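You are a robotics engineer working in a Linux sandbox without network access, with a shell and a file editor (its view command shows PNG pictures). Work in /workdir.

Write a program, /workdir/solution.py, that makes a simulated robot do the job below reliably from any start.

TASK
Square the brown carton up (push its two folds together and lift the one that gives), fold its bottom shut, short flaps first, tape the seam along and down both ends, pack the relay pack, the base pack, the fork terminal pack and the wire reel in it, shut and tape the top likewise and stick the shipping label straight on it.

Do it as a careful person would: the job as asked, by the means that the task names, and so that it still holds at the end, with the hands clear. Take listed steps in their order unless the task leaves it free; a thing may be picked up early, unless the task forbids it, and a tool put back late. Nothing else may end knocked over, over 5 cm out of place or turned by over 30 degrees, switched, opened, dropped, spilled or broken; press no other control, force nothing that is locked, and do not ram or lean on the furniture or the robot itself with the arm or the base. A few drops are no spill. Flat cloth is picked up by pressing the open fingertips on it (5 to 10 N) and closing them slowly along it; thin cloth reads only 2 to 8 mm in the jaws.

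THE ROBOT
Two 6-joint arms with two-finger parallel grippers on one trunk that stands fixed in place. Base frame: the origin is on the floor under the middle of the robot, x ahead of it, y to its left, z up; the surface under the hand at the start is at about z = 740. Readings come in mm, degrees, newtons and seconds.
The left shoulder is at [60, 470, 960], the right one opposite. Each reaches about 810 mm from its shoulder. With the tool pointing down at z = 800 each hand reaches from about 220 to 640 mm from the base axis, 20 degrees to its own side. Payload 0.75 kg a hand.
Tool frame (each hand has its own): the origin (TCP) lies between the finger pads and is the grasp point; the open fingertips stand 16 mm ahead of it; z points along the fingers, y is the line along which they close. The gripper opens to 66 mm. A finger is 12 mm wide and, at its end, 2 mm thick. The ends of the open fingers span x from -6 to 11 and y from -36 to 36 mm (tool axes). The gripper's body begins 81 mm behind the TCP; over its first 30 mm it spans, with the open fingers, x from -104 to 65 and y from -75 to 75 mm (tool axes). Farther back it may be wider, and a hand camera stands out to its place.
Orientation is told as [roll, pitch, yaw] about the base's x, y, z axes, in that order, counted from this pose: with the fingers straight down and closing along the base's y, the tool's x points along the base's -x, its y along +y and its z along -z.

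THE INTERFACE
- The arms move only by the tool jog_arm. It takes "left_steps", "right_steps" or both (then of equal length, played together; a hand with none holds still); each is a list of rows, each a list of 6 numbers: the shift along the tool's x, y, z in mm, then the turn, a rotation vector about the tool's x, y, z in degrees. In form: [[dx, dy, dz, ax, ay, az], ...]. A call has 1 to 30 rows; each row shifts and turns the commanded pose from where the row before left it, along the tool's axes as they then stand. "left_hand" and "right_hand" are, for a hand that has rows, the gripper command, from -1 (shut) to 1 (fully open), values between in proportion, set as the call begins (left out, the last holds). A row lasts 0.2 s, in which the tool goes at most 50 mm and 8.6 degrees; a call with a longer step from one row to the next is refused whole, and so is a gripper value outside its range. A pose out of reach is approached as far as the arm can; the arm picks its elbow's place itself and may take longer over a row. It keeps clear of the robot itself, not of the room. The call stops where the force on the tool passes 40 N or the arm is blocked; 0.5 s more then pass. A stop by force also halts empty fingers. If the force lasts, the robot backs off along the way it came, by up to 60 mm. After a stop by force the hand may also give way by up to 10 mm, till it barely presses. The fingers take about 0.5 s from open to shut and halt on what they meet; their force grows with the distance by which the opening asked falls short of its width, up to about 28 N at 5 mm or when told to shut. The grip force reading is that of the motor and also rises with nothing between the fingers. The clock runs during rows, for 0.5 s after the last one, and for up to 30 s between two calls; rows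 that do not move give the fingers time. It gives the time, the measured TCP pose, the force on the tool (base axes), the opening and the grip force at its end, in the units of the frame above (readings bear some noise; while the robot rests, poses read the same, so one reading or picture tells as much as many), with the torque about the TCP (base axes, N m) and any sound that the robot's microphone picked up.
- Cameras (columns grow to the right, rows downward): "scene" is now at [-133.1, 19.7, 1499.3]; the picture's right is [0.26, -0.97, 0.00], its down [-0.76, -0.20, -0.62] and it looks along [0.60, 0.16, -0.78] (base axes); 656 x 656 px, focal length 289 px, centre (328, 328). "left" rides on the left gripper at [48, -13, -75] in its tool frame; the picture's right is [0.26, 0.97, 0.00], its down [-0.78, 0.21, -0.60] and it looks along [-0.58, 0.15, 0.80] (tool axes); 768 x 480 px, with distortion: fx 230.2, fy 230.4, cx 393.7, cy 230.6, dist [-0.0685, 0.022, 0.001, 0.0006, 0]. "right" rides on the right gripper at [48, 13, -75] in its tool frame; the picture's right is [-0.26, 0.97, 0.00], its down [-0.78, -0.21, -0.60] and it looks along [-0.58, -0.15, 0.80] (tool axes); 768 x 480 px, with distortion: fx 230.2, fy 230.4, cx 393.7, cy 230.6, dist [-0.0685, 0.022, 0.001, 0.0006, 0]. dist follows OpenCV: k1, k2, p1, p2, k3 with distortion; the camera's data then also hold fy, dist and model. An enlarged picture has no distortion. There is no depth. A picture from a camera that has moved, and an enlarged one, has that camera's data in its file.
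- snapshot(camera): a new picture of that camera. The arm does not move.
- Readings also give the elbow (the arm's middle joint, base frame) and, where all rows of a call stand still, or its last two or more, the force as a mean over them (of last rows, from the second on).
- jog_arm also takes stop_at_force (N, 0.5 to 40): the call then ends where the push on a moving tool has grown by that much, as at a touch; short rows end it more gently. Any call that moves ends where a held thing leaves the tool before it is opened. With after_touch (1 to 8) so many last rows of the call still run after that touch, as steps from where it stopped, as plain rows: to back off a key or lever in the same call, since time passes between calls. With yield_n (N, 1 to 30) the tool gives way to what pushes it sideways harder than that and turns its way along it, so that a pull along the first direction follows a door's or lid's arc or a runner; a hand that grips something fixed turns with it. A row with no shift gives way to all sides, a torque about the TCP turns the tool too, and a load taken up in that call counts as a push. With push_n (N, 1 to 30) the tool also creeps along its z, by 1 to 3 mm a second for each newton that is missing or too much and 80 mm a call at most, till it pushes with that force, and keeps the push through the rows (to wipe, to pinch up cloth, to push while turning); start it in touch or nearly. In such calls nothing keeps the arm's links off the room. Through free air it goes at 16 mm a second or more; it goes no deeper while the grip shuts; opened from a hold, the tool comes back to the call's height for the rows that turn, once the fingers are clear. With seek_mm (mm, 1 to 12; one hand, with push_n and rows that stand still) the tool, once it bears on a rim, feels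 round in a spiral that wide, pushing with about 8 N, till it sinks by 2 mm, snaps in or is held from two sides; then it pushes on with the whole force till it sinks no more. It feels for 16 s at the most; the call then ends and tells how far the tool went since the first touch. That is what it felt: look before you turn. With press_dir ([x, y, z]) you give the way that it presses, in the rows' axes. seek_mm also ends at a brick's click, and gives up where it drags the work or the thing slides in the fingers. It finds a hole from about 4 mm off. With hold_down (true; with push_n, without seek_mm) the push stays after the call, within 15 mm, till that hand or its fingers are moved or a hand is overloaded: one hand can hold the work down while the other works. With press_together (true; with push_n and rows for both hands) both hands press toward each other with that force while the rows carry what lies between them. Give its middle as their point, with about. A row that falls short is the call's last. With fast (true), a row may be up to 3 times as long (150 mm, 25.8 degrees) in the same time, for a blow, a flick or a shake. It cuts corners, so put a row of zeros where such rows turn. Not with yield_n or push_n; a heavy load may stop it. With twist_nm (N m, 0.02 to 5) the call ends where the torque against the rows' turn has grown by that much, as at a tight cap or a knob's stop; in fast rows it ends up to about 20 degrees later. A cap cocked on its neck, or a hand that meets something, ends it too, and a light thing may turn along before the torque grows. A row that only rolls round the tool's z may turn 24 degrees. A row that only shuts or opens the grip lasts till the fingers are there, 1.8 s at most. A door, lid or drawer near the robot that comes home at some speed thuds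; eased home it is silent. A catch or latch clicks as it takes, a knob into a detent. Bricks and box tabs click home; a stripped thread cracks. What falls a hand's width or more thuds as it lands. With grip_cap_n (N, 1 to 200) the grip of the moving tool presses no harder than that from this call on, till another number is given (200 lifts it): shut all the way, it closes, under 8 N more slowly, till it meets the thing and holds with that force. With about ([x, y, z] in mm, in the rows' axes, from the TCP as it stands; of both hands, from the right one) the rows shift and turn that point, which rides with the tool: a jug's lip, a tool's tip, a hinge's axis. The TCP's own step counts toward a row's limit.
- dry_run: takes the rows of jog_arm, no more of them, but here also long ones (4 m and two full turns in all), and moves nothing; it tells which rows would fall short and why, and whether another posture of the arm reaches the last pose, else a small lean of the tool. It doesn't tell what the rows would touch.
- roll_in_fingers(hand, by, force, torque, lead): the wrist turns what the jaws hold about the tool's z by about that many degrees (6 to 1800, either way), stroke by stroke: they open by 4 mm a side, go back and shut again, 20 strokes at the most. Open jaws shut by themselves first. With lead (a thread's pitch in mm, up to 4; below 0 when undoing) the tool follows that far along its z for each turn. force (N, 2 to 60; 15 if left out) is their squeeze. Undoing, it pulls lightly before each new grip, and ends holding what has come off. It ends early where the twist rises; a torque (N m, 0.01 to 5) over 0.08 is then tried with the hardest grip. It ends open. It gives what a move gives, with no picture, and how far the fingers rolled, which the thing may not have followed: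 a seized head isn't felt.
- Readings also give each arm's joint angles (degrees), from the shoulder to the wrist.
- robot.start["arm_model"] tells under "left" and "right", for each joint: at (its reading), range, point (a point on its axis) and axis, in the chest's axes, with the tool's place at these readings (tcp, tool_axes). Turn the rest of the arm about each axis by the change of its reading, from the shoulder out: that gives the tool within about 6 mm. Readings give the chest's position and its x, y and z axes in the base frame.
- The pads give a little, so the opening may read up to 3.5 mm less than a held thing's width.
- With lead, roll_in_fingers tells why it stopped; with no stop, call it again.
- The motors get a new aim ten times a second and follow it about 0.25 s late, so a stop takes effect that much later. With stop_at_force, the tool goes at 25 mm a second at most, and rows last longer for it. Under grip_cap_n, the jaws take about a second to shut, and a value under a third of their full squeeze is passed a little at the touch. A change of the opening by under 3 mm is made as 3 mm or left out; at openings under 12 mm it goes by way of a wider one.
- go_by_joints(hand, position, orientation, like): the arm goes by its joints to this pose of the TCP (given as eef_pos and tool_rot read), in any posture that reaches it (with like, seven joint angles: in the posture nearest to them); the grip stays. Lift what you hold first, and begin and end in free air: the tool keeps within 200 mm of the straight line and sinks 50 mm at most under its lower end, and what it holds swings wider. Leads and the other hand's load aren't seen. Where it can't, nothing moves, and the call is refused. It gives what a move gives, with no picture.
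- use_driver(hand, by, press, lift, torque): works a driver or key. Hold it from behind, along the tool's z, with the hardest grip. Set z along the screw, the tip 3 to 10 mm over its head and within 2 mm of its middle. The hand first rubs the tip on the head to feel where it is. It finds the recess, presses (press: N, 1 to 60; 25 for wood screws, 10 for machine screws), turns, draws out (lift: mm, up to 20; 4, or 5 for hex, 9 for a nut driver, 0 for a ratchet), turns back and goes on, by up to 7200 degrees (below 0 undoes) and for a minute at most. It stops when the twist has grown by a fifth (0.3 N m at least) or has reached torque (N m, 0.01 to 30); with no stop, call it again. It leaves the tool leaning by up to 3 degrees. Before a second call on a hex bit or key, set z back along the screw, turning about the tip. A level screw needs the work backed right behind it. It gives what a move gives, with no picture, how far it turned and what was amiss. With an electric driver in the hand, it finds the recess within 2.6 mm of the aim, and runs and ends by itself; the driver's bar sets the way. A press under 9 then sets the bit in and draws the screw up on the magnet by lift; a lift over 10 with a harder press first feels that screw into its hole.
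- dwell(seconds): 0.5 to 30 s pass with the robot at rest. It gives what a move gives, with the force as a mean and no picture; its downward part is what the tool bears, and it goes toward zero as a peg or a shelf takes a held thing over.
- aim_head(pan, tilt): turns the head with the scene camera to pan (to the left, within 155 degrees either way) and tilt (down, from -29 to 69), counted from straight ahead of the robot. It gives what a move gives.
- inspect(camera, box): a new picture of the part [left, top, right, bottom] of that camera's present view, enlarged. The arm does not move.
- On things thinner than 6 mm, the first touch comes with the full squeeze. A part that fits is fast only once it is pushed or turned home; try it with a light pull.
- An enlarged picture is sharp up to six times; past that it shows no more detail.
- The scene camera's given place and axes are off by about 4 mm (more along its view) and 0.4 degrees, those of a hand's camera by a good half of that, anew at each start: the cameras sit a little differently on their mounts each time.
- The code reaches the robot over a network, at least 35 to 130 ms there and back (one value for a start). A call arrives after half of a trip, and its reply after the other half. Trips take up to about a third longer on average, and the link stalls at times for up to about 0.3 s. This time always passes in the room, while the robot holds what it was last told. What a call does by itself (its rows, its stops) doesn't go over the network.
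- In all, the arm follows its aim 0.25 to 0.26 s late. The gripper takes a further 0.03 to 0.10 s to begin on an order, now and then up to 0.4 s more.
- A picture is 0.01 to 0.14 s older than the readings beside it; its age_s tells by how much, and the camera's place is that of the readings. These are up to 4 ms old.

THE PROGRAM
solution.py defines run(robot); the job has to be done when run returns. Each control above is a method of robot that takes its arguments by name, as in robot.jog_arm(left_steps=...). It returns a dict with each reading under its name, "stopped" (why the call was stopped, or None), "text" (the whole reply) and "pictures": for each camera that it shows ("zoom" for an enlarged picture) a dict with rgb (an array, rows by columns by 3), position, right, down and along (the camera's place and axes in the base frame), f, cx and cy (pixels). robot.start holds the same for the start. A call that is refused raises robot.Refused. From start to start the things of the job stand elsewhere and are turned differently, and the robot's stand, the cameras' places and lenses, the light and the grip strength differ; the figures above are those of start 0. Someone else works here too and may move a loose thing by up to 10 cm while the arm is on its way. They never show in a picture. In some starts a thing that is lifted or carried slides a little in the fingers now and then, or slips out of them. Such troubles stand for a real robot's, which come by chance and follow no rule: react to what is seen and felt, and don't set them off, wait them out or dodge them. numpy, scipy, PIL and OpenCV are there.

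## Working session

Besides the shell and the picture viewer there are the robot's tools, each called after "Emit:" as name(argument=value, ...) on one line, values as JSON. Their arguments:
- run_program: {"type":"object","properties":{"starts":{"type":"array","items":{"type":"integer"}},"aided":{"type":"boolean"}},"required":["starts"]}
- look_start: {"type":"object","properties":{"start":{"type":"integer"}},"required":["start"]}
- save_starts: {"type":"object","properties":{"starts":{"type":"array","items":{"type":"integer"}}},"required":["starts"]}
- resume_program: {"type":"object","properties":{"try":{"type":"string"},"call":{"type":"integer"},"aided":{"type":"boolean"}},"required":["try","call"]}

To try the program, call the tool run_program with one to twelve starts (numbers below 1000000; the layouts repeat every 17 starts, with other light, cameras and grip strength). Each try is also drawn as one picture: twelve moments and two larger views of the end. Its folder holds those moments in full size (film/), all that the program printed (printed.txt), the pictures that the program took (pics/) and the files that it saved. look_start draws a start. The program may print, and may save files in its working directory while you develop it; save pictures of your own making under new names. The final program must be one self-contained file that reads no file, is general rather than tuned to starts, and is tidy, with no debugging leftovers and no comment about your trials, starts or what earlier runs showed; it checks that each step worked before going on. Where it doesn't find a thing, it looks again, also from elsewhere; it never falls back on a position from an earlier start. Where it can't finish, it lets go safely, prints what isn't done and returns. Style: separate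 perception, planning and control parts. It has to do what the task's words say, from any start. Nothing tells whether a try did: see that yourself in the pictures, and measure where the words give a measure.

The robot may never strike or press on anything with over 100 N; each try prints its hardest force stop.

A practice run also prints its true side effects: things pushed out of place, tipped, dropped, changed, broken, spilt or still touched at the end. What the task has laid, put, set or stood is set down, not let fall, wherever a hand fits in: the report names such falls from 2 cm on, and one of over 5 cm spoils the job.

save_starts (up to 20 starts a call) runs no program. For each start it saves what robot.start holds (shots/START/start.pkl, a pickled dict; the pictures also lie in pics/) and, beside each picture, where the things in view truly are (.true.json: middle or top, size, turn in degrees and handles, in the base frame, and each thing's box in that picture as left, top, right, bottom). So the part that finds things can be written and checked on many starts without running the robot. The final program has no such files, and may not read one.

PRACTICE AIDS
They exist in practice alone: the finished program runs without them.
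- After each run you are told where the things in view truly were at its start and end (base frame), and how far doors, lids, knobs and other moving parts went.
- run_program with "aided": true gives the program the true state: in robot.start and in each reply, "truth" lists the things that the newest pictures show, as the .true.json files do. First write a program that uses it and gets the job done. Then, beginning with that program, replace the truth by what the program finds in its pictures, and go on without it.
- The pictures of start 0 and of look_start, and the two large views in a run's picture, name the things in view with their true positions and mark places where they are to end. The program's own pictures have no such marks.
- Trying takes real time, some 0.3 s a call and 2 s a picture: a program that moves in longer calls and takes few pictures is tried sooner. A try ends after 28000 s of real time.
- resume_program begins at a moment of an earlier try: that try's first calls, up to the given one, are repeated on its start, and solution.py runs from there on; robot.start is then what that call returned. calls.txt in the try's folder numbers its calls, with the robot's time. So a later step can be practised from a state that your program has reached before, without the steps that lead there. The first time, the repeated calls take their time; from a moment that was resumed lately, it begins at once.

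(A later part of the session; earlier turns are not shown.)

```bash
cd /workdir; cat src/35_finding.py; grep -n "GUN" src/*.py | grep -v "^src/60" | head -60
```

```text
# ----------------------------------------------------------------------------------------------
# Perception: the things of the job
# ----------------------------------------------------------------------------------------------

Thing = namedtuple("Thing", "pose size")
Sleeve = namedtuple("Sleeve", "pose rise")
Bench = namedtuple("Bench", "near far left")
WIDE_REACHES = (50, 30, 20, 12, 8, 5)


def require(fit, what, seen=0.45, agreement=0.8):
    if fit.seen < seen or fit.agreement < agreement:
        raise Setback(f"the {what} is not seen as expected")
    return fit.values


def blobs(mask, least_area):
    contours, _ = cv2.findContours(np.uint8(mask), cv2.RETR_EXTERNAL, cv2.CHAIN_APPROX_SIMPLE)
    return [hull for hull in map(cv2.convexHull, contours) if cv2.contourArea(hull) >= least_area]


def filled(evidence):
    """Counts what a coloured rim encloses, such as a printed label, as part of the thing."""
    mask = np.zeros(evidence.shape, np.uint8)
    for hull in blobs(evidence > 0.5, 20):
        cv2.fillConvexPoly(mask, hull, 1)
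    return np.where(cv2.erode(mask, np.ones((3, 3))) > 0, np.float32(1), evidence)


def without(view, evidence, bodies):
    """The evidence with what belongs to other known bodies struck out."""
    mask = cv2.dilate(silhouette(view.pixels(bodies), evidence.shape), np.ones((9, 9)))
    return np.minimum(evidence, 1 - mask)


def find_bench(view, known):
    """The table's near and left edges, and the foot of the leaflet, which stands below its brown drawings."""
    xs, ys = np.arange(180, 420, 2), np.arange(-500, 600, 2)
    grey = sample(view.colours["grey"], view.pixels(block(xs, ys, (TABLE,))).reshape(len(xs), -1, 2))
    near = np.argmin(np.cumsum(grey[:, ys < 200].mean(1) - 0.42)[xs < 320])
    strip = grey[near + 3:near + 22, ys >= 0].mean(0)
    drawings = without(view, view.evidence("card", "orange"), known) > 0.5
    feet = [view.points(hull[:, 0], TABLE + 22) for hull in blobs(drawings, 100)]
    feet = [foot[:, 0].min() for foot in feet if foot[:, 0].min() > xs[near] + 340 and abs(foot[:, 1].mean()) < 480]
    return Bench(xs[near], min(feet, default=xs[near] + 390), 2 * np.argmax(np.cumsum(strip - 0.6)))


def spot_item(view, item, known):
    """The rough place of an item in a view of the whole table."""
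    evidence = without(view, filled(view.evidence(item.colour, hiding=())), known)
    shape = shape_of(drum(0, 0, item.size[1] / 2, (6, item.size[2])))
    score, spot = slide_to_match(view, np.maximum(evidence, -0.1), shape, (430, 50, 0), 420)
    if score < 3:
        raise Setback(f"nothing {item.colour} is in view")
    return on_table(*spot)


def items_before(view, item, rough):
    """The pixels of other items that lie no farther from the camera than this one."""
    mask, middle = np.zeros(view.rgb.shape[:2], np.uint8), place(rough, item.size[2] / 2 * Z)
    for colour in (other.colour for other in ITEMS.values() if other != item):
        for hull in blobs(view.colours[colour] > 0.5, 20):
            other = view.points(hull[:, 0], middle[2]).mean(0)
            if length(other - view.camera[:3, 3]) < length(middle - view.camera[:3, 3]) + 15:
                cv2.fillConvexPoly(mask, hull, 1)
    return mask > 0


def fit_item(view, item, rough, carton=None):
    """An item's place in a close view, with its size as it lies. Other items or a carton's near end may hide some."""
    floor = rough[2, 3] - TABLE
    evidence = view.evidence(item.colour, hiding=() if item.is_round or carton else ("dark",))
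    shown = ~items_before(view, item, rough)
    if carton:
        shown &= silhouette(view.pixels(carton.bodies()[6:8]), evidence.shape) == 0
    if item.is_round:
        ringed = evidence - cv2.blur(evidence, (45, 45)) + 2 * cv2.blur(view.colours["dark"], (45, 45)) * (evidence > 0)
        spot = best_match(view, evidence + ringed, REEL_DISC + floor * Z, [(*rough[:2, 3], 0)], 30)
        x, y, _ = require(fit_on_table(view, evidence * shown, REEL_DISC + floor * Z, spot), "reel", 0.45, 0.6)
        return Thing(on_table(x, y, 0, floor), item.size)
    evidence, fits = filled(evidence) * shown, {}
    spots = [spot_of(rough) + (0, 0, turn) for turn in ([0] if carton else range(0, 180, 15))]
    for size in (item.size, *(tuple(np.take(item.size, order)) for order in ((0, 2, 1), (1, 2, 0)))):
        shape = box_shape(*size) + floor * Z
        fits[size] = fit_on_table(view, evidence, shape, best_match(view, evidence, shape, spots, 40))
    size = max(fits, key=lambda size: fits[size].agreement + (0.3 if carton else 0.1) * (size == item.size))
    return Thing(on_table(*require(fits[size], f"{item.colour} pack", 0.2, 0.7), floor), size)


def is_same_place(item, pose, other, slack):
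    turn = 0 if item.is_round else wrap(yaw_of(pose) - yaw_of(other), 180)
    return length(pose[:3, 3] - other[:3, 3]) < slack and abs(turn) < slack + 2


def colour_share(view, colour, points):
    return float(sample(view.colours[colour], view.pixels(points)[None]).mean())


def share_in_carton(view, item, carton):
    """How much of the carton's mouth shows an item's colour."""
    mouth = place(carton.rim, block(range(-60, HALF_LENGTH, 2), range(4 - HALF_WIDTH, HALF_WIDTH - 4, 2), (0,)))
    return colour_share(view, item.colour, mouth)


def spot_feeder(view):
    behind_base = silhouette(view.pixels(shape_of(block((330, 900), (-900, 700), (TABLE,)))), view.rgb.shape[:2])
    return on_table(*best_match(view, view.colours["slate"] * behind_base - 0.25, FEEDER, [(560, 80, 0)], 220))


def label_evidence(view):
    return cv2.morphologyEx(view.evidence("white", hiding=()), cv2.MORPH_CLOSE, np.ones((7, 7)))


def fit_fed_label(view, rough):
    """The label on its feeder; its x points from the overhanging end to the other."""
    spots = [(*rough[:2, 3], yaw) for yaw in range(-40, 41, 10)]
    feeder = best_match(view, view.colours["slate"] - 0.25, FEEDER, spots, 50)
    return on_table(*require(fit_on_table(view, label_evidence(view), FED_LABEL, feeder), "label", agreement=0.7))


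def spot_gun(view):
    spots = [(480, -550, yaw) for yaw in range(-180, 180, 15)]
    return on_table(*best_match(view, view.evidence("red", "orange"), GUN + GUN_HEIGHT * Z, spots, 300), GUN_HEIGHT)


def fit_lying_gun(view, rough):
    evidence, shape = view.evidence("red", "orange"), GUN + GUN_HEIGHT * Z
    spot = best_match(view, evidence, shape, [(*rough[:2, 3], yaw_of(rough) + a) for a in (-12, 0, 12)], 30)
    return on_table(*require(fit_on_table(view, evidence, shape, spot), "tape gun", 0.3, 0.6), GUN_HEIGHT)


def fit_held_gun(view, rough):
    layer = Layer(view.evidence("red", "orange"),
                  lambda values: view.pixels(place(rough @ shift(-50) @ from_step(values) @ shift(50), GUN_WITH_TAPE)))
    fit = fit_outlines([layer], np.zeros(6), (8, 3, 10, 6, 8, 2), (120, 80, *WIDE_REACHES))
    return rough @ shift(-50) @ from_step(require(fit, "tape gun in the hand", 0.35, 0.6)) @ shift(50)


def spot_sleeve(view, near_edge):
    """The rough place of the lying carton and the rise of its short walls."""
    evidence = np.minimum(view.evidence("card", hiding=()), card_evidence(view, near_edge))
    matches = [(*slide_to_match(view, evidence, sleeve_shape(rise), (400, -120, yaw), 300), rise)
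               for rise in (FLAT_RISE, 30, 60, 90) for yaw in range(-60, 61, 12)]
    _, spot, rise = max(matches, key=lambda match: match[0])
    return Sleeve(on_table(*spot), rise)


def fit_sleeve(view, rough, near_edge):
    layer = Layer(card_evidence(view, near_edge),
                  lambda values: view.pixels(place(on_table(*values[:3]), sleeve_shape(values[3]))))
    _, spot = slide_to_match(view, layer.evidence, sleeve_shape(rough.rise), spot_of(rough.pose), 40)
    fit = fit_outlines([layer], (*spot, rough.rise), (30, 30, 20, 1 + abs(rough.rise) / 3), WIDE_REACHES)
    *spot, rise = require(fit, "lying carton", 0.3, 0.7)
    return Sleeve(on_table(*spot), rise)


def has_given(view, sleeve):
    """Whether the lifted fold has opened the carton, rather than tilted it as a whole."""
    tilt = (sleeve.rise - FLAT_RISE) * HALF_WIDTH / (HALF_WIDTH + HALF_LENGTH)
    shapes = sleeve_shape(sleeve.rise), place(shift(y=HALF_LENGTH) @ rx(-tilt) @ shift(y=-HALF_LENGTH), FLAT_CARTON)
    evidence = view.evidence("card", hiding=MAY_HIDE_CARD)
    opened, tilted = (fit_on_table(view, evidence, shape, spot_of(sleeve.pose)) for shape in shapes)
    return opened.agreement > tilted.agreement


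def spot_carton(view, carton, near_edge):
    evidence = np.minimum(view.evidence("card", hiding=()), card_evidence(view, near_edge))
    shape = carton._replace(pose=np.eye(4)).bodies()
    spots = [spot_of(carton.pose) + (0, 0, turn) for turn in range(-48, 49, 12)]
    return carton._replace(pose=on_table(*best_match(view, evidence, shape, spots, 200)))


def fit_carton(view, rough, near_edge):
    """The standing carton's place, and the angles of those flaps that show in its outline."""
    def fitted(values):
        return Carton(on_table(*values[:3]), rough.is_upright, tuple(values[4:]))

    def fit_from(guess):
        _, spot = slide_to_match(view, layer.evidence, guess._replace(pose=np.eye(4)).bodies(), spot_of(guess.pose), 30)
        spread = (20, 20, 15, 3, *(2 if angle > 70 else 15 for angle in guess.flaps))
        return fit_outlines([layer], (*spot, 90, *guess.flaps), spread, WIDE_REACHES)

    layer = Layer(card_evidence(view, near_edge), lambda values: view.pixels(fitted(values).bodies(values[3])))
    fit = fit_from(rough)
    if fit.agreement < (0.9 if min(rough.long_flaps) > 70 else 0.8):
        others = [fit_from(rough.with_long_flaps(*angles))
                  for angles in ((-40, -40), (0, 0), (0, 54), (54, 0), (54, 54), (90, 90))]
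        fit = max([fit, *others], key=lambda other: other.agreement + 0.06 * (other is fit))
    return fitted(require(fit, "carton", 0.25, 0.7))


def tape_gaps(view, carton):
    """The number of places on the seam and the near end that are no yellower than the card beside them."""
    def yellowness(x, ys, z):
        red, _, blue = np.median(sample(view.rgb, view.pixels(place(carton.rim, block((x,), ys, (z,))))[None])[0], 0)
        return math.log((red + 3) / (blue + 3))

    places = [(x, CARD / 2) for x in range(-102, 103, 12)] + [(-HALF_LENGTH - CARD, z) for z in (-12, -24, -36)]
    return sum(yellowness(x, range(-14, 15), z) - yellowness(x, np.r_[-55:-36, 36:55], z) < 0.2 for x, z in places)


def fit_stuck_label(view, carton):
    """The label's pose on the carton's top."""
    top = place(carton.rim, box_shape(2 * HALF_LENGTH, 2 * HALF_WIDTH, CARD / 2))
    evidence = label_evidence(view) * silhouette(view.pixels(top), view.rgb.shape[:2])
    height = top[..., 2].max() - TABLE
    spot = best_match(view, evidence, LABEL + height * Z, [spot_of(carton.pose)], 60)
    return on_table(*require(fit_on_table(view, evidence, LABEL + height * Z, spot), "stuck label", 0.4, 0.7), height)


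src/20_models.py:109:GUN_HEIGHT = 29
src/20_models.py:110:GUN_HANDLE = np.vstack([block((-154.5, -26), (-23, -8), (-13, 13)), block((-151, -29), (-26.5, -4.5), (-13, 13)),
src/20_models.py:112:GUN = shape_of(GUN_HANDLE, drum(34, 10.5, 52.2, (-25, 25), 32))
src/20_models.py:114:GUN_WITH_TAPE = shape_of(*GUN, np.vstack([drum(*ROLLER[:2], ROLLER_RADIUS, (-24, 24), 12),
src/35_finding.py:123:    return on_table(*best_match(view, view.evidence("red", "orange"), GUN + GUN_HEIGHT * Z, spots, 300), GUN_HEIGHT)
src/35_finding.py:127:    evidence, shape = view.evidence("red", "orange"), GUN + GUN_HEIGHT * Z
src/35_finding.py:129:    return on_table(*require(fit_on_table(view, evidence, shape, spot), "tape gun", 0.3, 0.6), GUN_HEIGHT)
src/35_finding.py:134:                  lambda values: view.pixels(place(rough @ shift(-50) @ from_step(values) @ shift(50), GUN_WITH_TAPE)))
src/42_room.py:7:    gun = gun @ shift(z=-GUN_HEIGHT)
src/46_tape.py:5:GUN_WIDTH, GUN_WEIGHT, GUN_TWIST, ROLLER_FORCE = 21, 4.2, 5, 3.8
src/46_tape.py:6:GUN_CREEP = 13  # It is set down head first and slides forward as it levels out.
src/46_tape.py:8:GUN_CLOUD = np.vstack([GUN_WITH_TAPE[:, ::3].reshape(-1, 3),
src/46_tape.py:18:GUN_TAKEN, GUN_HANGING = on_gun_handle(8), on_gun_handle(35)
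src/46_tape.py:48:    on_top = 58, GUN_TWIST, -(ROLLER_FORCE + 0.6) * Z, -Z - 0.85 * ahead
src/46_tape.py:59:    return {"far end": stroke(5, GUN_TWIST, -ROLLER_FORCE * ahead, 0.2 * Z - ahead, [(end + 14, 45), (end + 14, -49)],
src/48_places.py:62:    taping = hand_poses(*({"right": sum(stroke[:3], [])} for stroke in tape_strokes(carton.rim, GUN_HANGING).values()))
src/48_places.py:64:    gun = [place(pose @ inverse(GUN_HANGING), GUN_CLOUD) for _, pose in taping]
src/55_eyes.py:35:        known = shape_of(*place(gun, GUN), *(carton.bodies() if carton else ()))
src/55_eyes.py:51:        return self.find(lambda pose: fit_lying_gun(self.close_up(pose, GUN, 50), pose), spot_gun, expected)
```

```bash
cd /workdir; cat > /tmp/m.py <<'E'
import sys,cv2,numpy as np
run=sys.argv[1]; names=sys.argv[2:]
tiles=[]
for n in names:
    import glob
    f=glob.glob(f'runs/{run}/pics/{n}_*.png')[0]
    im=cv2.imread(f); s=min(400/im.shape[1],330/im.shape[0]); im=cv2.resize(im,None,fx=s,fy=s,interpolation=cv2.INTER_AREA)
    t=np.zeros((330,400,3),np.uint8); t[:im.shape[0],:im.shape[1]]=im
    cv2.putText(t,n,(5,20),0,0.7,(0,255,255),2); tiles.append(t)
while len(tiles)%4: tiles.append(np.zeros((330,400,3),np.uint8))
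cv2.imwrite('v/a.png',np.vstack([np.hstack(tiles[i:i+4]) for i in range(0,len(tiles),4)]))
E
python3 /tmp/m.py 132_start286 514 515 529 530 540 546 547 550 569 570 578 586 587 590 604 606 609 621 622 630
```

```text
(no output)
```

View /workdir/v/a.png

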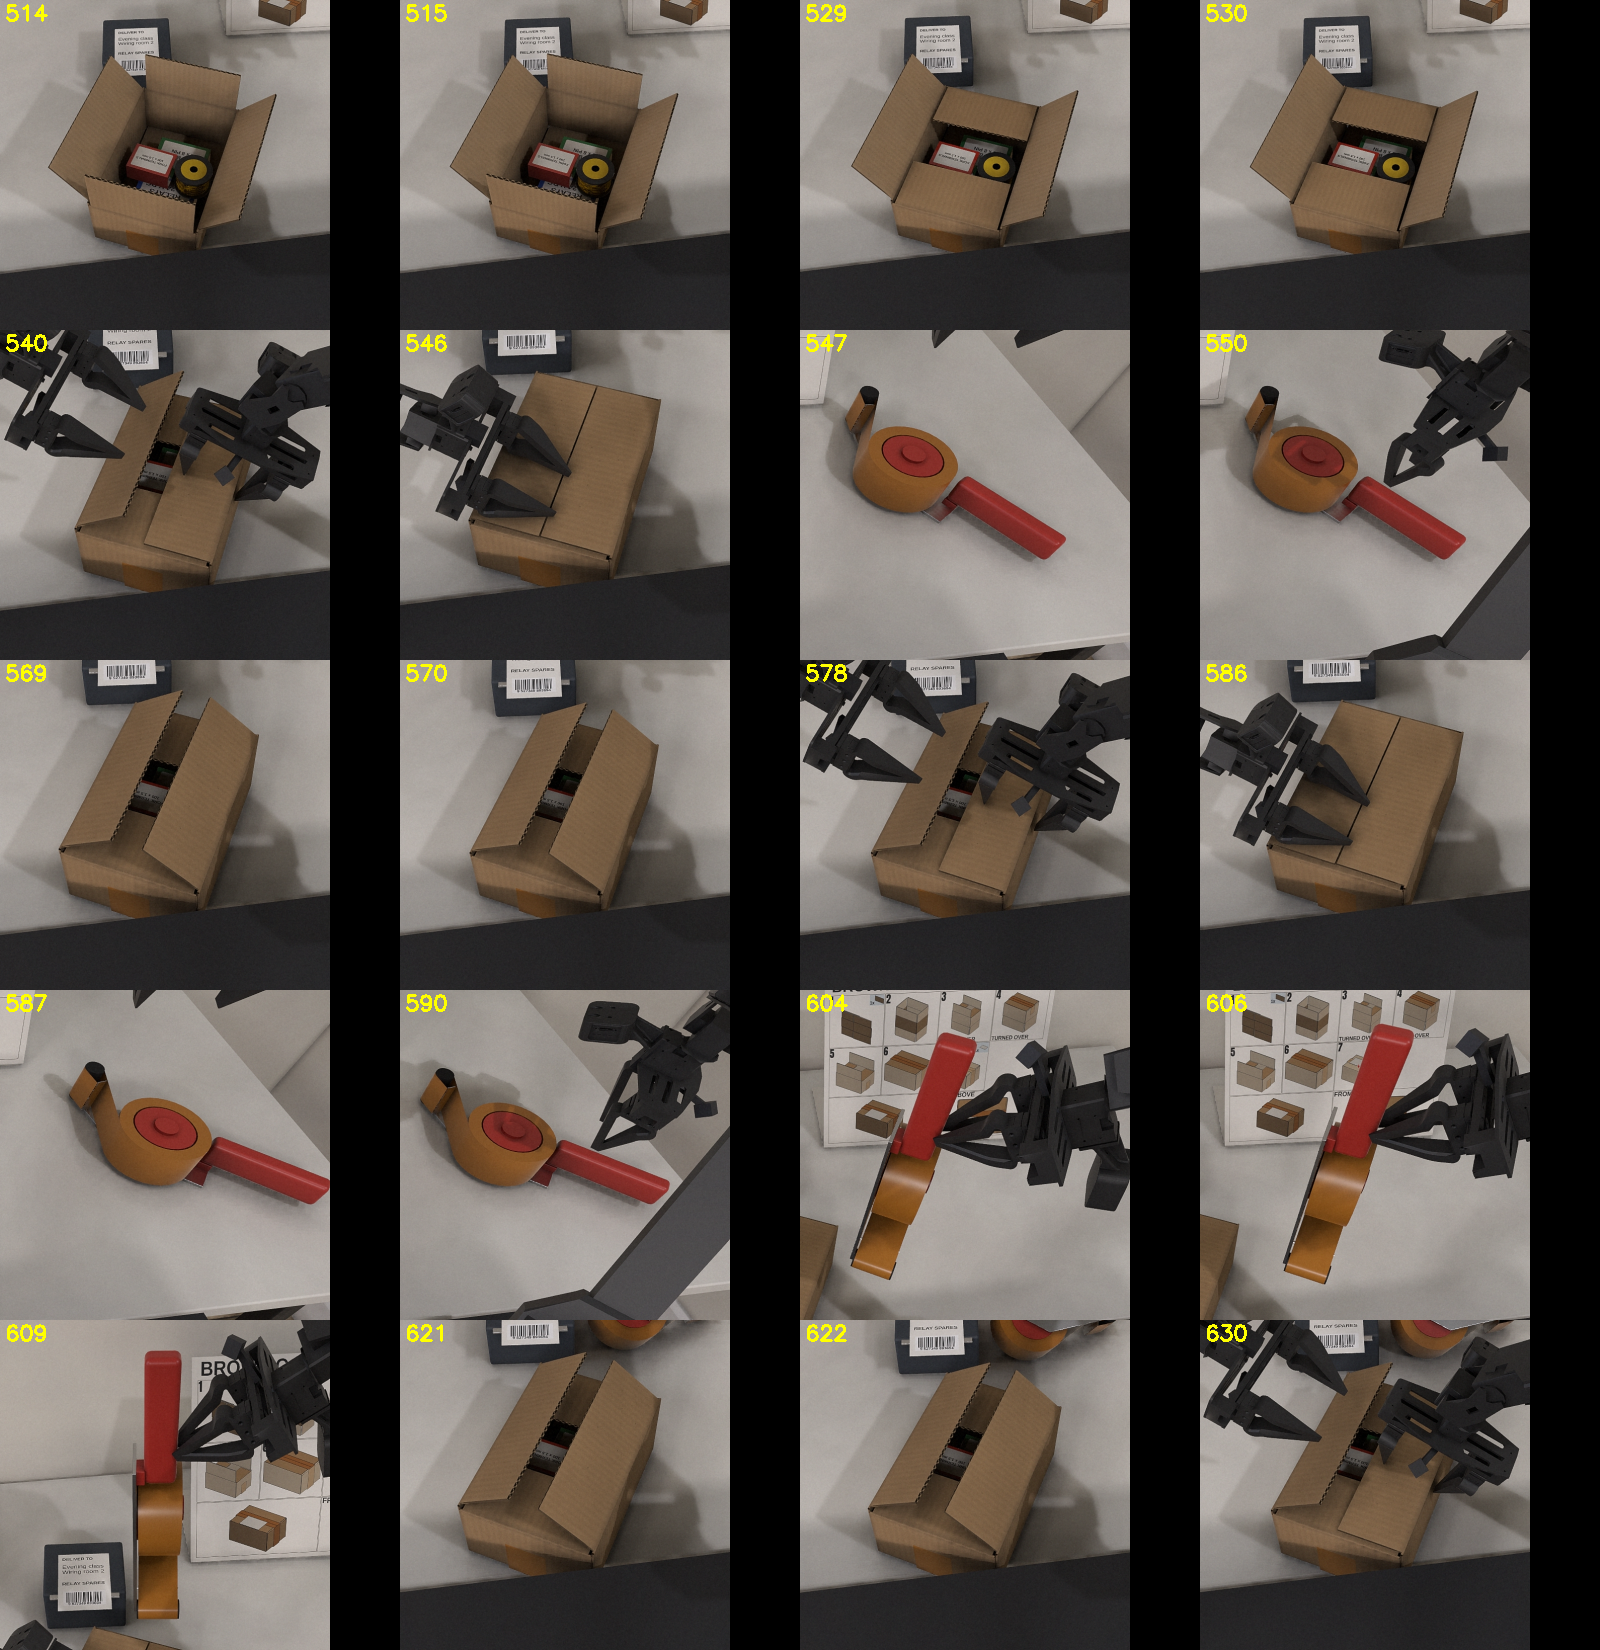

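```bash
cd /workdir; cat dev/h.py; cat dev/harness_solution.py; sed -n 1,70p src/46_tape.py
```

```text
"""dev harness: go(robot, until, resume=(run,stage))"""
import sys,pickle,time,glob,traceback,os;sys.path.insert(0,'/workdir/dev')
import sol
from sol import *
from PIL import Image
np.set_printoptions(precision=1,suppress=True,linewidth=200)
class Spy:
    def __init__(s,robot,n=0):
        s.robot=robot;s.start=robot.start;s.Refused=robot.Refused;s.n=n;s.truth={};s.log=open('log.txt','w');s.job=None;s.clock=0
    def note(s,*a): print(*a,file=s.log,flush=True)
    def where(s):
        f=sys._getframe();o=[]
        while f:
            if isinstance(f.f_locals.get('self'),Job) and f.f_code.co_name!='persist': o.append(f'{f.f_code.co_name}:{f.f_lineno}')
            f=f.f_back
        return o[0] if o else ''
    def carton(s,all=False):
        o=[]
        for k,t in s.truth.items():
            if k.startswith('brown carton') and (all or t['n']==s.n):
                if 'now' in t:
                    if abs(t['now'])>.9 and 'right wall' not in k and 'back wall' not in k: o.append(''.join(w[0] if w!='back' else 'k' for w in k.split()[2:4])+f"={t['now']:.0f}")
                    elif 'back wall' in k: o.append(f"kw={180-t['now']:.0f}")
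                elif 'centre' in t: o.append(f"C{np.int32(t['centre'])} y{t['yaw']:.0f} t{t['tilt']}")
        return ' '.join(sorted(o))
    def roller(s,P):
        t=s.truth.get('red tape gun');c=[v for k,v in s.truth.items() if k=='brown carton']
        if not t or t['n']!=s.n or not c: return ''
        G=P@inverse(s.job.hold);d=np.array(t['handles'][0])-t['centre'];R=Rotation.align_vectors([d/length(d),G[:3,2]],[np.array([-93.5,-16.2,0])/94.9,Z],weights=[100,1])[0].as_matrix()
        T=make_pose(t['centre'],R);rim=s.job.carton.rim;c=c[0];W=shift(*c['centre'])@rz(yaw_of(rim)+wrap(c['yaw']-yaw_of(rim),180))
        rim=min((W@shift(0,k*76.5,50.7) for k in (1,-1)),key=lambda r:length(r[:3,3]-rim[:3,3]));L=inverse(rim)@T
        return f" TRUE{np.int32(np.round(place(L,ROLLER)))} d{step_between(G,T)[5]:.0f} lean{math.degrees(math.asin(L[2,2])):.0f}/{math.degrees(math.asin(L[0,2])):.0f} T{90-t['tilt']}"
    def __getattr__(s,name):
        def f(**k):
            try: r=getattr(s.robot,name)(**k)
            except s.Refused as e: s.note('REFUSED',name,s.where(),str(e)[:200]);raise
            s.n+=1;s.clock=r.get('clock',s.clock)
            for t in r.get('truth') or []: s.truth[t['name']]=dict(t,n=s.n)
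            ex=[l[:200] for l in r['text'].split('\n') if not l.startswith(('left_','right_','chest','head p','clock','stops so far','left joints','right joints'))]
            o=''
            if name=='jog_arm' and s.job:
                for h in SIDE:
                    if h+'_steps' in k:
                        P=hand_pose(h,np.delete(r[h+'_joint angles'],2)+s.job.robot.arms[h].offset);o+=f" {h[0]}{np.int32(np.round(P[:3,3]-TABLE*Z))} o{r[h+'_opening']:.0f} F{np.int32(r[h+'_wrist_force'])}"
                        if s.job.robot.arms[h].contact.any(): o+=f" rol{np.int32(np.round(place(inverse(s.job.carton.rim)@P,s.job.robot.arms[h].contact)))} q{np.int32(r[h+'_joint angles'][4:])}"+s.roller(P)
            if name=='inspect': ex=[]
            if name!='go_by_joints' or ex: s.note(s.n,f't{s.clock:.0f}',name[:4],s.where(),o,s.carton() if name!='inspect' else '',*ex)
            return r
        return f
def patch(spy):
    look=Robot.look
    def mylook(self,name,points):
        v=look(self,name,points);os.makedirs('v',exist_ok=True);Image.fromarray(v.rgb).save(f'v/{spy.n:04d}.png')
        pickle.dump((dict(f=v.focal,cx=v.centre[0]+.5,cy=v.centre[1]+.5),v.camera,v.cast,dict(spy.truth),{h:a.joints for h,a in self.arms.items()}),open(f'v/{spy.n:04d}.pkl','wb'));return v
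    Robot.look=mylook
    req=sol.require
    def myreq(fit,what,*a,**k): spy.note('   fit',what,fit.values if len(fit.values)<14 else fit.values[21:],f'{fit.seen:.2f} {fit.agreement:.2f}');return req(fit,what,*a,**k)
    sol.require=myreq
def save(job,spy,tag):
    job.robot.link=None
    for v in job.robot.lenses.values(): v.__dict__.pop('colours',None)
    pickle.dump((job,spy.n,spy.truth,tag),open(f'ck_{spy.n}.pkl','wb'));job.robot.link=spy;spy.note('== checkpoint',spy.n,tag)
def begin(robot,resume=None):
    if resume:
        job,n,truth,tag=pickle.load(open(glob.glob(f'/workdir/runs/{resume[0]}*/ck_{resume[1]}.pkl')[0],'rb'));spy=Spy(robot,n);spy.truth=truth;job.robot.link=spy
        class L: start=pickle.load(open('/workdir/shots/0/start.pkl','rb'))
        J=Job(L)
        for a,b in ((job,J),(job.robot,J.robot),(job.eyes,J.eyes),*((job.robot.arms[h],J.robot.arms[h]) for h in SIDE)):
            for k,v in b.__dict__.items(): a.__dict__.setdefault(k,v)
    else: spy=Spy(robot);job=Job(spy);tag=0
    spy.job=job;patch(spy);return job,spy,tag
class Halt(Exception): pass
def go(robot,until=99,resume=None,setbacks=99,prep=None,attempts=None):
    t0=time.time();job,spy,first=begin(robot,resume);left=[setbacks];marks=[]
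    if prep: prep(job,spy)
    try:
        for i,(name,step,n) in enumerate(job.steps()):
            if not first<=i<=until: continue
            marks.append(f'{i}:')
            def wrapped():
                save(job,spy,i);marks[-1]+=f'{spy.n},'
                try: return step()
                except Setback as e:
                    tb=[f'{f.name}:{f.lineno}' for f in traceback.extract_tb(e.__traceback__)[1:4]]
                    print('setback',spy.n,e,*tb);spy.note('SETBACK',e);left[0]-=1
                    if left[0]<0: raise Halt
                    raise
            job.persist(wrapped,attempts or n);save(job,spy,i+1)
        if until==99: job.back_off()
        print('DONE')
    except (Halt,Setback) as e: print('GAVE UP',name,e)
    finally: print(*marks,'end',spy.n,f'{time.time()-t0:.0f}s')
    return job,spy
def fine(rows):
    """split jog calls into short ones for closer logging"""
    def prep(job,spy):
        orig=spy.robot
        class R:
            Refused=orig.Refused
            def __getattr__(s,n): return getattr(orig,n)
        call=Robot.call
        def mycall(self,tool,**k):
            keys=[x for x in k if x.endswith('_steps')]
            if tool!='jog_arm': return call(self,tool,**k)
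            H=''
            for i in range(0,len(k[keys[0]]),rows):
                r=call(self,tool,**{**k,**{x:k[x][i:i+rows] for x in keys}});h=''.join(l+'\n' for l in r['text'].splitlines() if l.startswith('heard'));r=dict(stopped=r['stopped'],text=H+r['text']);H+=h
                if r['stopped']:
                    import re
                    r=dict(r,stopped=re.sub(r'row (\d+)',lambda m:f'row {int(m[1])+i}',r['stopped']));break
            return r
        Robot.call=mycall
    return prep
def gun_looks(job,spy):
    """log what the scene camera makes of the held gun after each call of a stroke"""
    for name in ('settle','move'):
        def wrap_(orig):
            def f(self,*a,**k):
                r=orig(self,*a,**k)
                if sys._getframe(1).f_code.co_name=='roll' and (orig.__name__=='settle' or len(a[0].get('left',''))==3):
                    try: H=job.seen_hold();P=self.arms['right'].pose;spy.note('   SEEN',np.round(place(inverse(job.carton.rim)@P@inverse(H),ROLLER)),spy.roller(P))
                    except Setback: pass
                return r
            return f
        setattr(Robot,name,wrap_(getattr(Robot,name)))
def auto(robot,cands):
    """which of the (run, call) checkpoints this resumed robot is at"""
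    def d(c):
        job=pickle.load(open(glob.glob(f'/workdir/runs/{c[0]}*/ck_{c[1]}.pkl')[0],'rb'))[0]
        t=[float(l.split()[1]) for l in open(glob.glob(f'/workdir/runs/{c[0]}*/calls.txt')[0]) if l.split()[0]==str(c[1])][0]
        return abs(t-robot.start.get('clock',t))+sum(length(a.read_joints-np.delete(robot.start[h+'_joint angles'],2)) for h,a in job.robot.arms.items() if h+'_joint angles' in robot.start)
    return min(cands,key=d)
import sys;sys.path.insert(0,'/workdir/dev')
import h
def run(robot): h.go(robot,setbacks=8)
# ----------------------------------------------------------------------------------------------
# Planning: the tape gun
# ----------------------------------------------------------------------------------------------

GUN_WIDTH, GUN_WEIGHT, GUN_TWIST, ROLLER_FORCE = 21, 4.2, 5, 3.8
GUN_CREEP = 13  # It is set down head first and slides forward as it levels out.
ROLLER_OVERSEEN = 4  # From steeply above, the roller seems this much lower than it is.
GUN_CLOUD = np.vstack([GUN_WITH_TAPE[:, ::3].reshape(-1, 3),
                       *(np.linspace((75, 35, z), (150, -42, z), 7) for z in (-24, 0, 24))])
Stroke = namedtuple("Stroke", "coming rolling going give")


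def on_gun_handle(lean):
    """The handle lies on the finger pads; any deeper in the hand it would twist."""
    return shift(-49, -16, -1) @ ry(180 - lean) @ TIPS_FROM_TCP


GUN_TAKEN, GUN_HANGING = on_gun_handle(8), on_gun_handle(35)


def rolling_gun(rim, x, up, trail, y=0):
    """The gun upright with its roller at a place along the seam, and its handle leaned toward the near end."""
    return rim @ shift(x, y, up) @ ry(-trail) @ pointing((0, 0, 0), -Y, -Z) @ shift(*-ROLLER)


def gun_beside(carton):
    return rolling_gun(carton.pose, -10, 200, 0, -190)


def over_far_end(rim):
    return place(rim, (HALF_LENGTH + 10, 0, 50))


def showing_gun(roller, camera):
    """The gun upright and edge-on to the camera, so that its side plate does not hide the tape."""
    ahead, left, _ = roller - camera[:3, 3]
    return rolling_gun(shift(*roller) @ rz(math.degrees(math.atan2(left, ahead)) + 3), 0, 0, 0)


def tape_strokes(rim, hold, aside=0, stray=0):
    """The roller goes up the far wall, along the seam in two stretches, and down the near wall.

    The gun gives by turning in the fingers, which takes its roller down on the far wall and ahead on the top.
    It also twists about its handle then, so it is held twisted the other way for the roller to lie flat.
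    The push on the far wall makes the roller stray to the left, and it swings back on its way to the near wall.
    """
    end, top, ahead = HALF_LENGTH + CARD + ROLLER_RADIUS, CARD / 2 + ROLLER_RADIUS, rim[:3, 0]
    on_top = 58, GUN_TWIST, -(ROLLER_FORCE + 0.6) * Z, -Z - 0.85 * ahead

    def hand(x, up, trail, twist):
        left = np.interp(x, (-end, -HALF_LENGTH, 58, 95, end - 4), (2 - 0.1 * stray, -1.5 - 0.55 * stray,
                                                                   -2 - 0.8 * stray, -3.5 - 0.8 * stray, -4.5))
        return rolling_gun(rim, x, up, trail, left + aside) @ rx(twist) @ hold

    def stroke(trail, twist, push, give, *parts):
        coming, rolling, going = ([hand(x, up, trail, twist) for x, up in part] for part in parts)
        return Stroke(coming, [Press(pose, push) for pose in rolling], going, give)

    return {"far end": stroke(5, GUN_TWIST, -ROLLER_FORCE * ahead, 0.2 * Z - ahead, [(end + 14, 45), (end + 14, -49)],
                              [(end - 4, -48), (end - 4, -5)], [(end + 8, -4), (end + 5, 36)]),
            "first stretch": stroke(*on_top, [(98, 40)], [(96, top - 6), (60, top - 6)], []),
            "second stretch": stroke(*on_top, [], [(58, top - 12), (-HALF_LENGTH, top - 12)], []),
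            "near end": stroke(68, 0, ROLLER_FORCE * ahead, ahead, [(-end - 16, 20), (-end - 16, -16)],
                               [(-end, -18), (-end, -44)], [(-end - 14, -36), (-end - 10, 50)])}


def steadying_path(rim):
    """The left hand leaves the seam and presses beside it, so that the roller does not shift the carton."""
    over = [on_long_flap(rim @ shift(x), "left", 90, radius, off, slope)
            for x, radius, off, slope in ((-52, 85, 30, 22), (-5, 25, 30, 30), (-5, 25, 11, 30))]
```

```bash
cd /workdir; cat dev/ts2.py; ls runs | grep -E "^1(2[5-9]|3)" | tr '\n' ' '
```

```text
"""one line per tape run: the roll calls with true roller place, deflection, lean and sounds"""
import sys,re,glob
for f in sorted(sum((glob.glob(f'/workdir/runs/{p}*/log.txt') for p in sys.argv[1:]),[])):
    runs=[]
    for l in open(f):
        if 'take_gun' in l and (not runs or runs[-1]): runs.append([])
        m=re.search(r' (roll):(\d+).* r\[[^]]*\] o(\d+).*rol\[([^]]*)\].*TRUE\[([^]]*)\] d(\S+) lean\S+/(\S+) T(\S+)',l)
        h=''.join(w[0] for w in re.findall('rip|snap|thud',l)) if 'heard' in l else ''
        if m and runs:
            R=runs[-1]
            if R and R[-1][0]==m[2]: h=R.pop()[-1]+h
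            R.append((m[2],list(map(int,m[5].split())),m[6],m[7],m[8],h))
    for r in runs:
        if not r: continue
        L=sorted({int(x[0]) for x in r})[-3:];q=[x for x in r if int(x[0]) in L]
        def P(k,T=True): return f"y{q[k][1][1]:3d} d{q[k][2]:>2}"+(f" T{q[k][4]:>2}" if T else '') if k<len(q) else ''
        def H(a,b): return ''.join(x[5] for x in q[a:b])
        print(f[14:26],f"far {P(1,0)} {H(0,3):4}| 1st {P(4)} {H(3,5):3}| 2nd {P(6)} {H(5,7):5}| near {P(8)} yaw{q[8][3] if len(q)>8 else ''} {H(7,11)}")
```

```bash
cd /workdir; cp dev/harness_solution.py solution.py; cmp dev/sol.py dev/sol_132.py && echo same
cat > dev/holds.py <<'E'
import sys,re,glob,numpy as np
np.set_printoptions(precision=0,suppress=True,linewidth=200)
for f in sorted(sum((glob.glob(f'/workdir/runs/{p}*/log.txt') for p in sys.argv[1:]),[])):
    runs=[]
    for l in open(f):
        if 'take_gun' in l and (not runs or runs[-1]): runs.append([])
        m=re.search(r'fit tape gun in the hand \[([^]]*)\]',l)
        if m and runs: runs[-1].append(np.array(m[1].split(),float))
    for r in runs:
        if r: print(f[14:26],*[' '.join(f'{x:3.0f}' for x in v)+' |' for v in r])
E
python3 dev/holds.py 131 123 | cut -c1-140
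```

```text
same
123_start263   7   1   3   4   5   1 |   1   0   0  -0  -0  -0 |  -4   2   2  -0  -0   0 |  -0   1   2  -0  -2   0 |
123_start263   8   0   3   4   5   2 |   1   1   0  -0   0  -0 |  -3   0   2   1  -0   0 |   2   1   1   0   0  -0 |
123_start264   1   1  -2   4   6   1 |   0   1  -1  -2   0  -0 |   3   1   1  -0  -0  -0 |   7   0   2   0  -1   0 |
123_start264   2   1  -2   4   6   1 |  -0   1  -0  -0  -0   0 |   3   0   1  -0  -0  -0 |   7   1   1  -1  -2   0 |
123_start264   1   1  -2   4   6   1 |   0   1  -0  -2   0   0 |   4   0   0   1  -0  -1 |   9  -0   1   1  -1  -0 |
123_start265   7   1   1   3   4   0 |   2   0   1   1  -0   0 |   6   0   0  -0  -1  -0 |
123_start265   6   1   2   2   4   1 |   3   0   1   0  -0  -0 |   6   0   1   0   1   0 |
123_start266  11  -0  -2   5   8   0 |   0   1  -0  -0   0   0 |   1   1  -1  -1  -0  -0 |   5   0   1  -1  -2  -0 |
123_start266  10   0   2   4   5   0 |   0   1   0  -0   0   0 |   0   1  -1  -0  -0  -0 |   5   0  -0  -1  -1  -1 |
123_start266   8   0   2   4   6   0 |   1   1   0  -0  -0  -0 |   1   1  -0  -0  -0   0 |   5   1   0  -1  -2   0 |
123_start266  14  -1   0   5   6   0 |   1   1  -0  -0   0  -0 |   0   1  -1   0  -0  -0 |   6   0  -0  -0  -1  -0 |
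123_start266   8   0   2   4   5   0 |   0   1  -0  -0   0  -0 |   0   1  -1   0  -0   0 |   4   0  -0  -0  -1  -0 |
123_start266  10  -0   1   5   6   0 |  -0   0  -0   0   0  -0 |   1   1  -1   0  -0  -0 |   5   0  -0  -1  -1  -0 |
123_start266   8   0   2   4   6   0 |   0   1   0  -0   0  -0 |   0   1  -1   1  -0   0 |   5   0   0   0  -1   0 |
123_start266   8   0   2   4   5   0 |   0   1  -0  -0   0  -0 |   0   0  -1   1  -0  -0 |   6   0   0   0  -1  -0 |
123_start266  10   0   3   4   5   1 |   1   1  -0   0   0  -0 |   1   0  -0   0  -0  -0 |   5   0  -0   0  -1   0 |
123_start266   6  -0   2   5   6   0 |   0   0   0   0   0   0 |   1   0  -1  -0  -0  -0 |   5   0  -1  -1  -1  -0 |
123_start267   6   0  -2   4   7   0 |   1   1   0  -0   0  -0 |   1   0   1   2  -0   0 |   3   1  -0  -0  -0   0 |
123_start267   5   1   2   3   4   1 |   2   0   0   1  -0   0 |   7  -1   1   2   1  -1 |
123_start268   3   1   1   5   7   0 |   1   0   0   0  -0  -0 |   1   1  -0   0  -0  -0 |   4   0  -0  -1  -3   0 |
123_start268   2   1   3   4   5   0 |   1   1   0  -1   0  -0 |   0   1  -0  -0   0  -0 |   3   1  -0  -0   0   0 |
123_start268   3   1  -0   5   8   0 |   2   1  -0  -2   0  -0 |   0   0  -1  -0  -0  -0 |   5   1  -1  -0   1   0 |
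123_start269   8   0  -0   4   6   1 |   1   1  -0   0  -0  -0 |  -0   0  -0   1  -0  -0 |   5   1  -1  -1  -1   0 |
123_start269   8   0   0   4   5   1 |   1   1  -1  -1   0  -0 |  -1   1  -0   0  -0  -0 |   4   0   0   0  -1  -0 |
123_start270  11   0   2   3   4   0 |   1   1  -0  -0   0  -0 |  -1   1   1   0   0   0 |   2   1   1   0   0   0 |
123_start270   6   1   1   4   5   0 |   0   1   0  -0   0  -0 |  -1   1   1   1  -0  -0 |   4  -0   0   1   0  -1 |
123_start271   7   0  -2   4   5   1 |   1   1  -0  -0  -0  -0 |   0   1   1  -0  -0   0 |   2   0   0   1   0   0 |
123_start271   7   1  -0   3   4   1 |   1   0   1   1  -0   0 |   6  -1   1   1   1  -1 |
123_start272   5   1   5   4   4   1 |   1   1  -2  -1  -0  -0 |   3   1  -2  -1  -0   0 |
123_start272   8   0   2   5   6   1 |   1   1  -1  -2   0  -0 |   1   1  -2  -1  -0  -0 |   4   0  -2   1   1   0 |
123_start273   9   0   1   4   5   1 |   0   1  -0  -0   0  -0 |  -2   1   1   0  -0  -0 |   3   1   2  -1  -2  -0 |
123_start273   9   0   1   4   5   1 |   1   1  -0  -0  -0  -0 |  -3   1   1   0   0   0 |   1   1   2   0  -2  -0 |
123_start273   8   1   1   3   5   1 |  -2   1   1   1  -0   0 |   5   0   1   0   1  -0 |
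123_start274   5   1   4   2   4   0 |  -0   0  -2   0  -0  -0 |   2   0  -2   0  -0  -0 |
123_start274   6   1   4   3   4   1 |   1   1  -2  -1   0  -0 |   5  -0  -2   1  -0  -0 |
131_start205   8   1   2   3   5   1 |   1   1  -0  -1   0  -0 |  -4   1   2   1  -0   0 |   1   1   3   0   0   0 |
131_start205  11   0   2   4   5   1 |   0   1  -0  -0   0  -0 |  -3   2   2  -0  -0   0 |   2   0   3   1   1   0 |
131_start214   4   1   1   2   5   0 |   2   0  -0   1  -0  -0 |   6   1   1  -0   2   1 |
131_start214   6   1   1   3   5   0 |   2   0  -0   1  -0  -0 |   9  -0   0   0   2  -0 |
131_start220   7   1  -1   3   5   1 |   1   1  -0   1  -0   0 |   4   0   0   1   1  -0 |
131_start220   8   1  -1   2   4   1 |   1   1  -0   0  -0  -0 |   5   0   0  -0   2  -0 |
131_start232   7   0  -5   5   8   0 |   0   0   0   0  -0  -0 |   1   0  -2   1  -0  -0 |   5  -0  -1   2   0  -0 |
131_start232   7   0  -2   4   6  -0 |   1   1  -0  -0   0  -0 |   1   1  -1   0  -0  -0 |   8  -2  -0   0   1  -4 |
131_start241   5   1   2   4   5   0 |   1   1  -0  -0   0  -0 |   3   1  -1  -0  -0  -0 |   8   1  -1  -0   2   0 |
131_start241   8   0  -0   5   7   0 |   2   1  -0  -2   0  -0 |   3   0  -2  -0  -0  -0 |   9  -1  -0   2   1  -0 |
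131_start243  14  -0   4   4   5   1 |   2   1   0  -1  -0  -0 |  -2   2   1  -1  -0   0 |   1   1   2   0  -0   0 |
131_start243  16  -0   3   4   6   1 |   1   1  -0  -0   0  -0 |  -2   1   0   0  -0   0 |   0   1   1   0   1   1 |
131_start249  10  -0   1   4   6   1 |   1   1  -0  -0  -0  -0 |   0   1  -1  -1  -0  -0 |   4   0  -1  -0  -0  -0 |
131_start249  10  -0  -0   4   6   1 |   0   1  -0  -1   0   0 |   0   1  -1   0  -0   0 |   7  -0   0   0   1  -1 |
131_start264   2   1  -3   4   7   1 |   0   1  -1  -2   0   0 |   2   1   1  -0  -0  -0 |   8  -0   3   2   0  -0 |
131_start264   1   1  -2   4   6   1 |   1   1   0  -0  -0   0 |   2   1   2  -0  -0  -0 |   6   1   2   0   1   1 |
131_start264   1   1  -3   5   7   0 |   1   1  -0  -1  -0  -0 |   2   1   1  -1  -0  -0 |   8  -1   2  -0   0  -2 |
131_start266   7   0   3   4   6   1 |   1   1   0  -0  -0  -0 |   1   0  -0   1  -0  -0 |   6  -1   1   2   1  -1 |
131_start266   8  -0  -0   5   8   0 |   1   0   0  -0  -0  -0 |   2   1  -1  -1  -0  -0 |   8  -1  -0  -0   1  -2 |
131_start268   2   1   4   4   5   0 |   8   0   0  -0  -0  -0 |   0   0   1   1  -0  -0 |   3   1  -0   0   1   0 |
131_start268   2   1   4   4   5   0 |   1   1   1   0  -0  -0 |   0  -0  -1   1  -0  -0 |   6  -0  -0   1   2   0 |
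131_start270   6   1   2   3   5   0 |  -0   1   1   0   0  -0 |   2   1   1   0   1   0 |
131_start270  13  -1  -5   5   8  -0 |   0   1   0  -0   0  -0 |   0   0   1   1  -0  -0 |   6  -0   0  -0   1  -1 |
131_start273  11   0   1   4   5   1 |  -0   1  -0  -0   0  -0 |  -2   1   1   0  -0   0 |   2   1   2  -0  -1  -0 |
131_start273   9   0   2   4   5   1 |   1   1  -0  -0   0  -0 |  -2   1   1  -0  -0  -0 |   6  -1   2   1   2  -2 |
```

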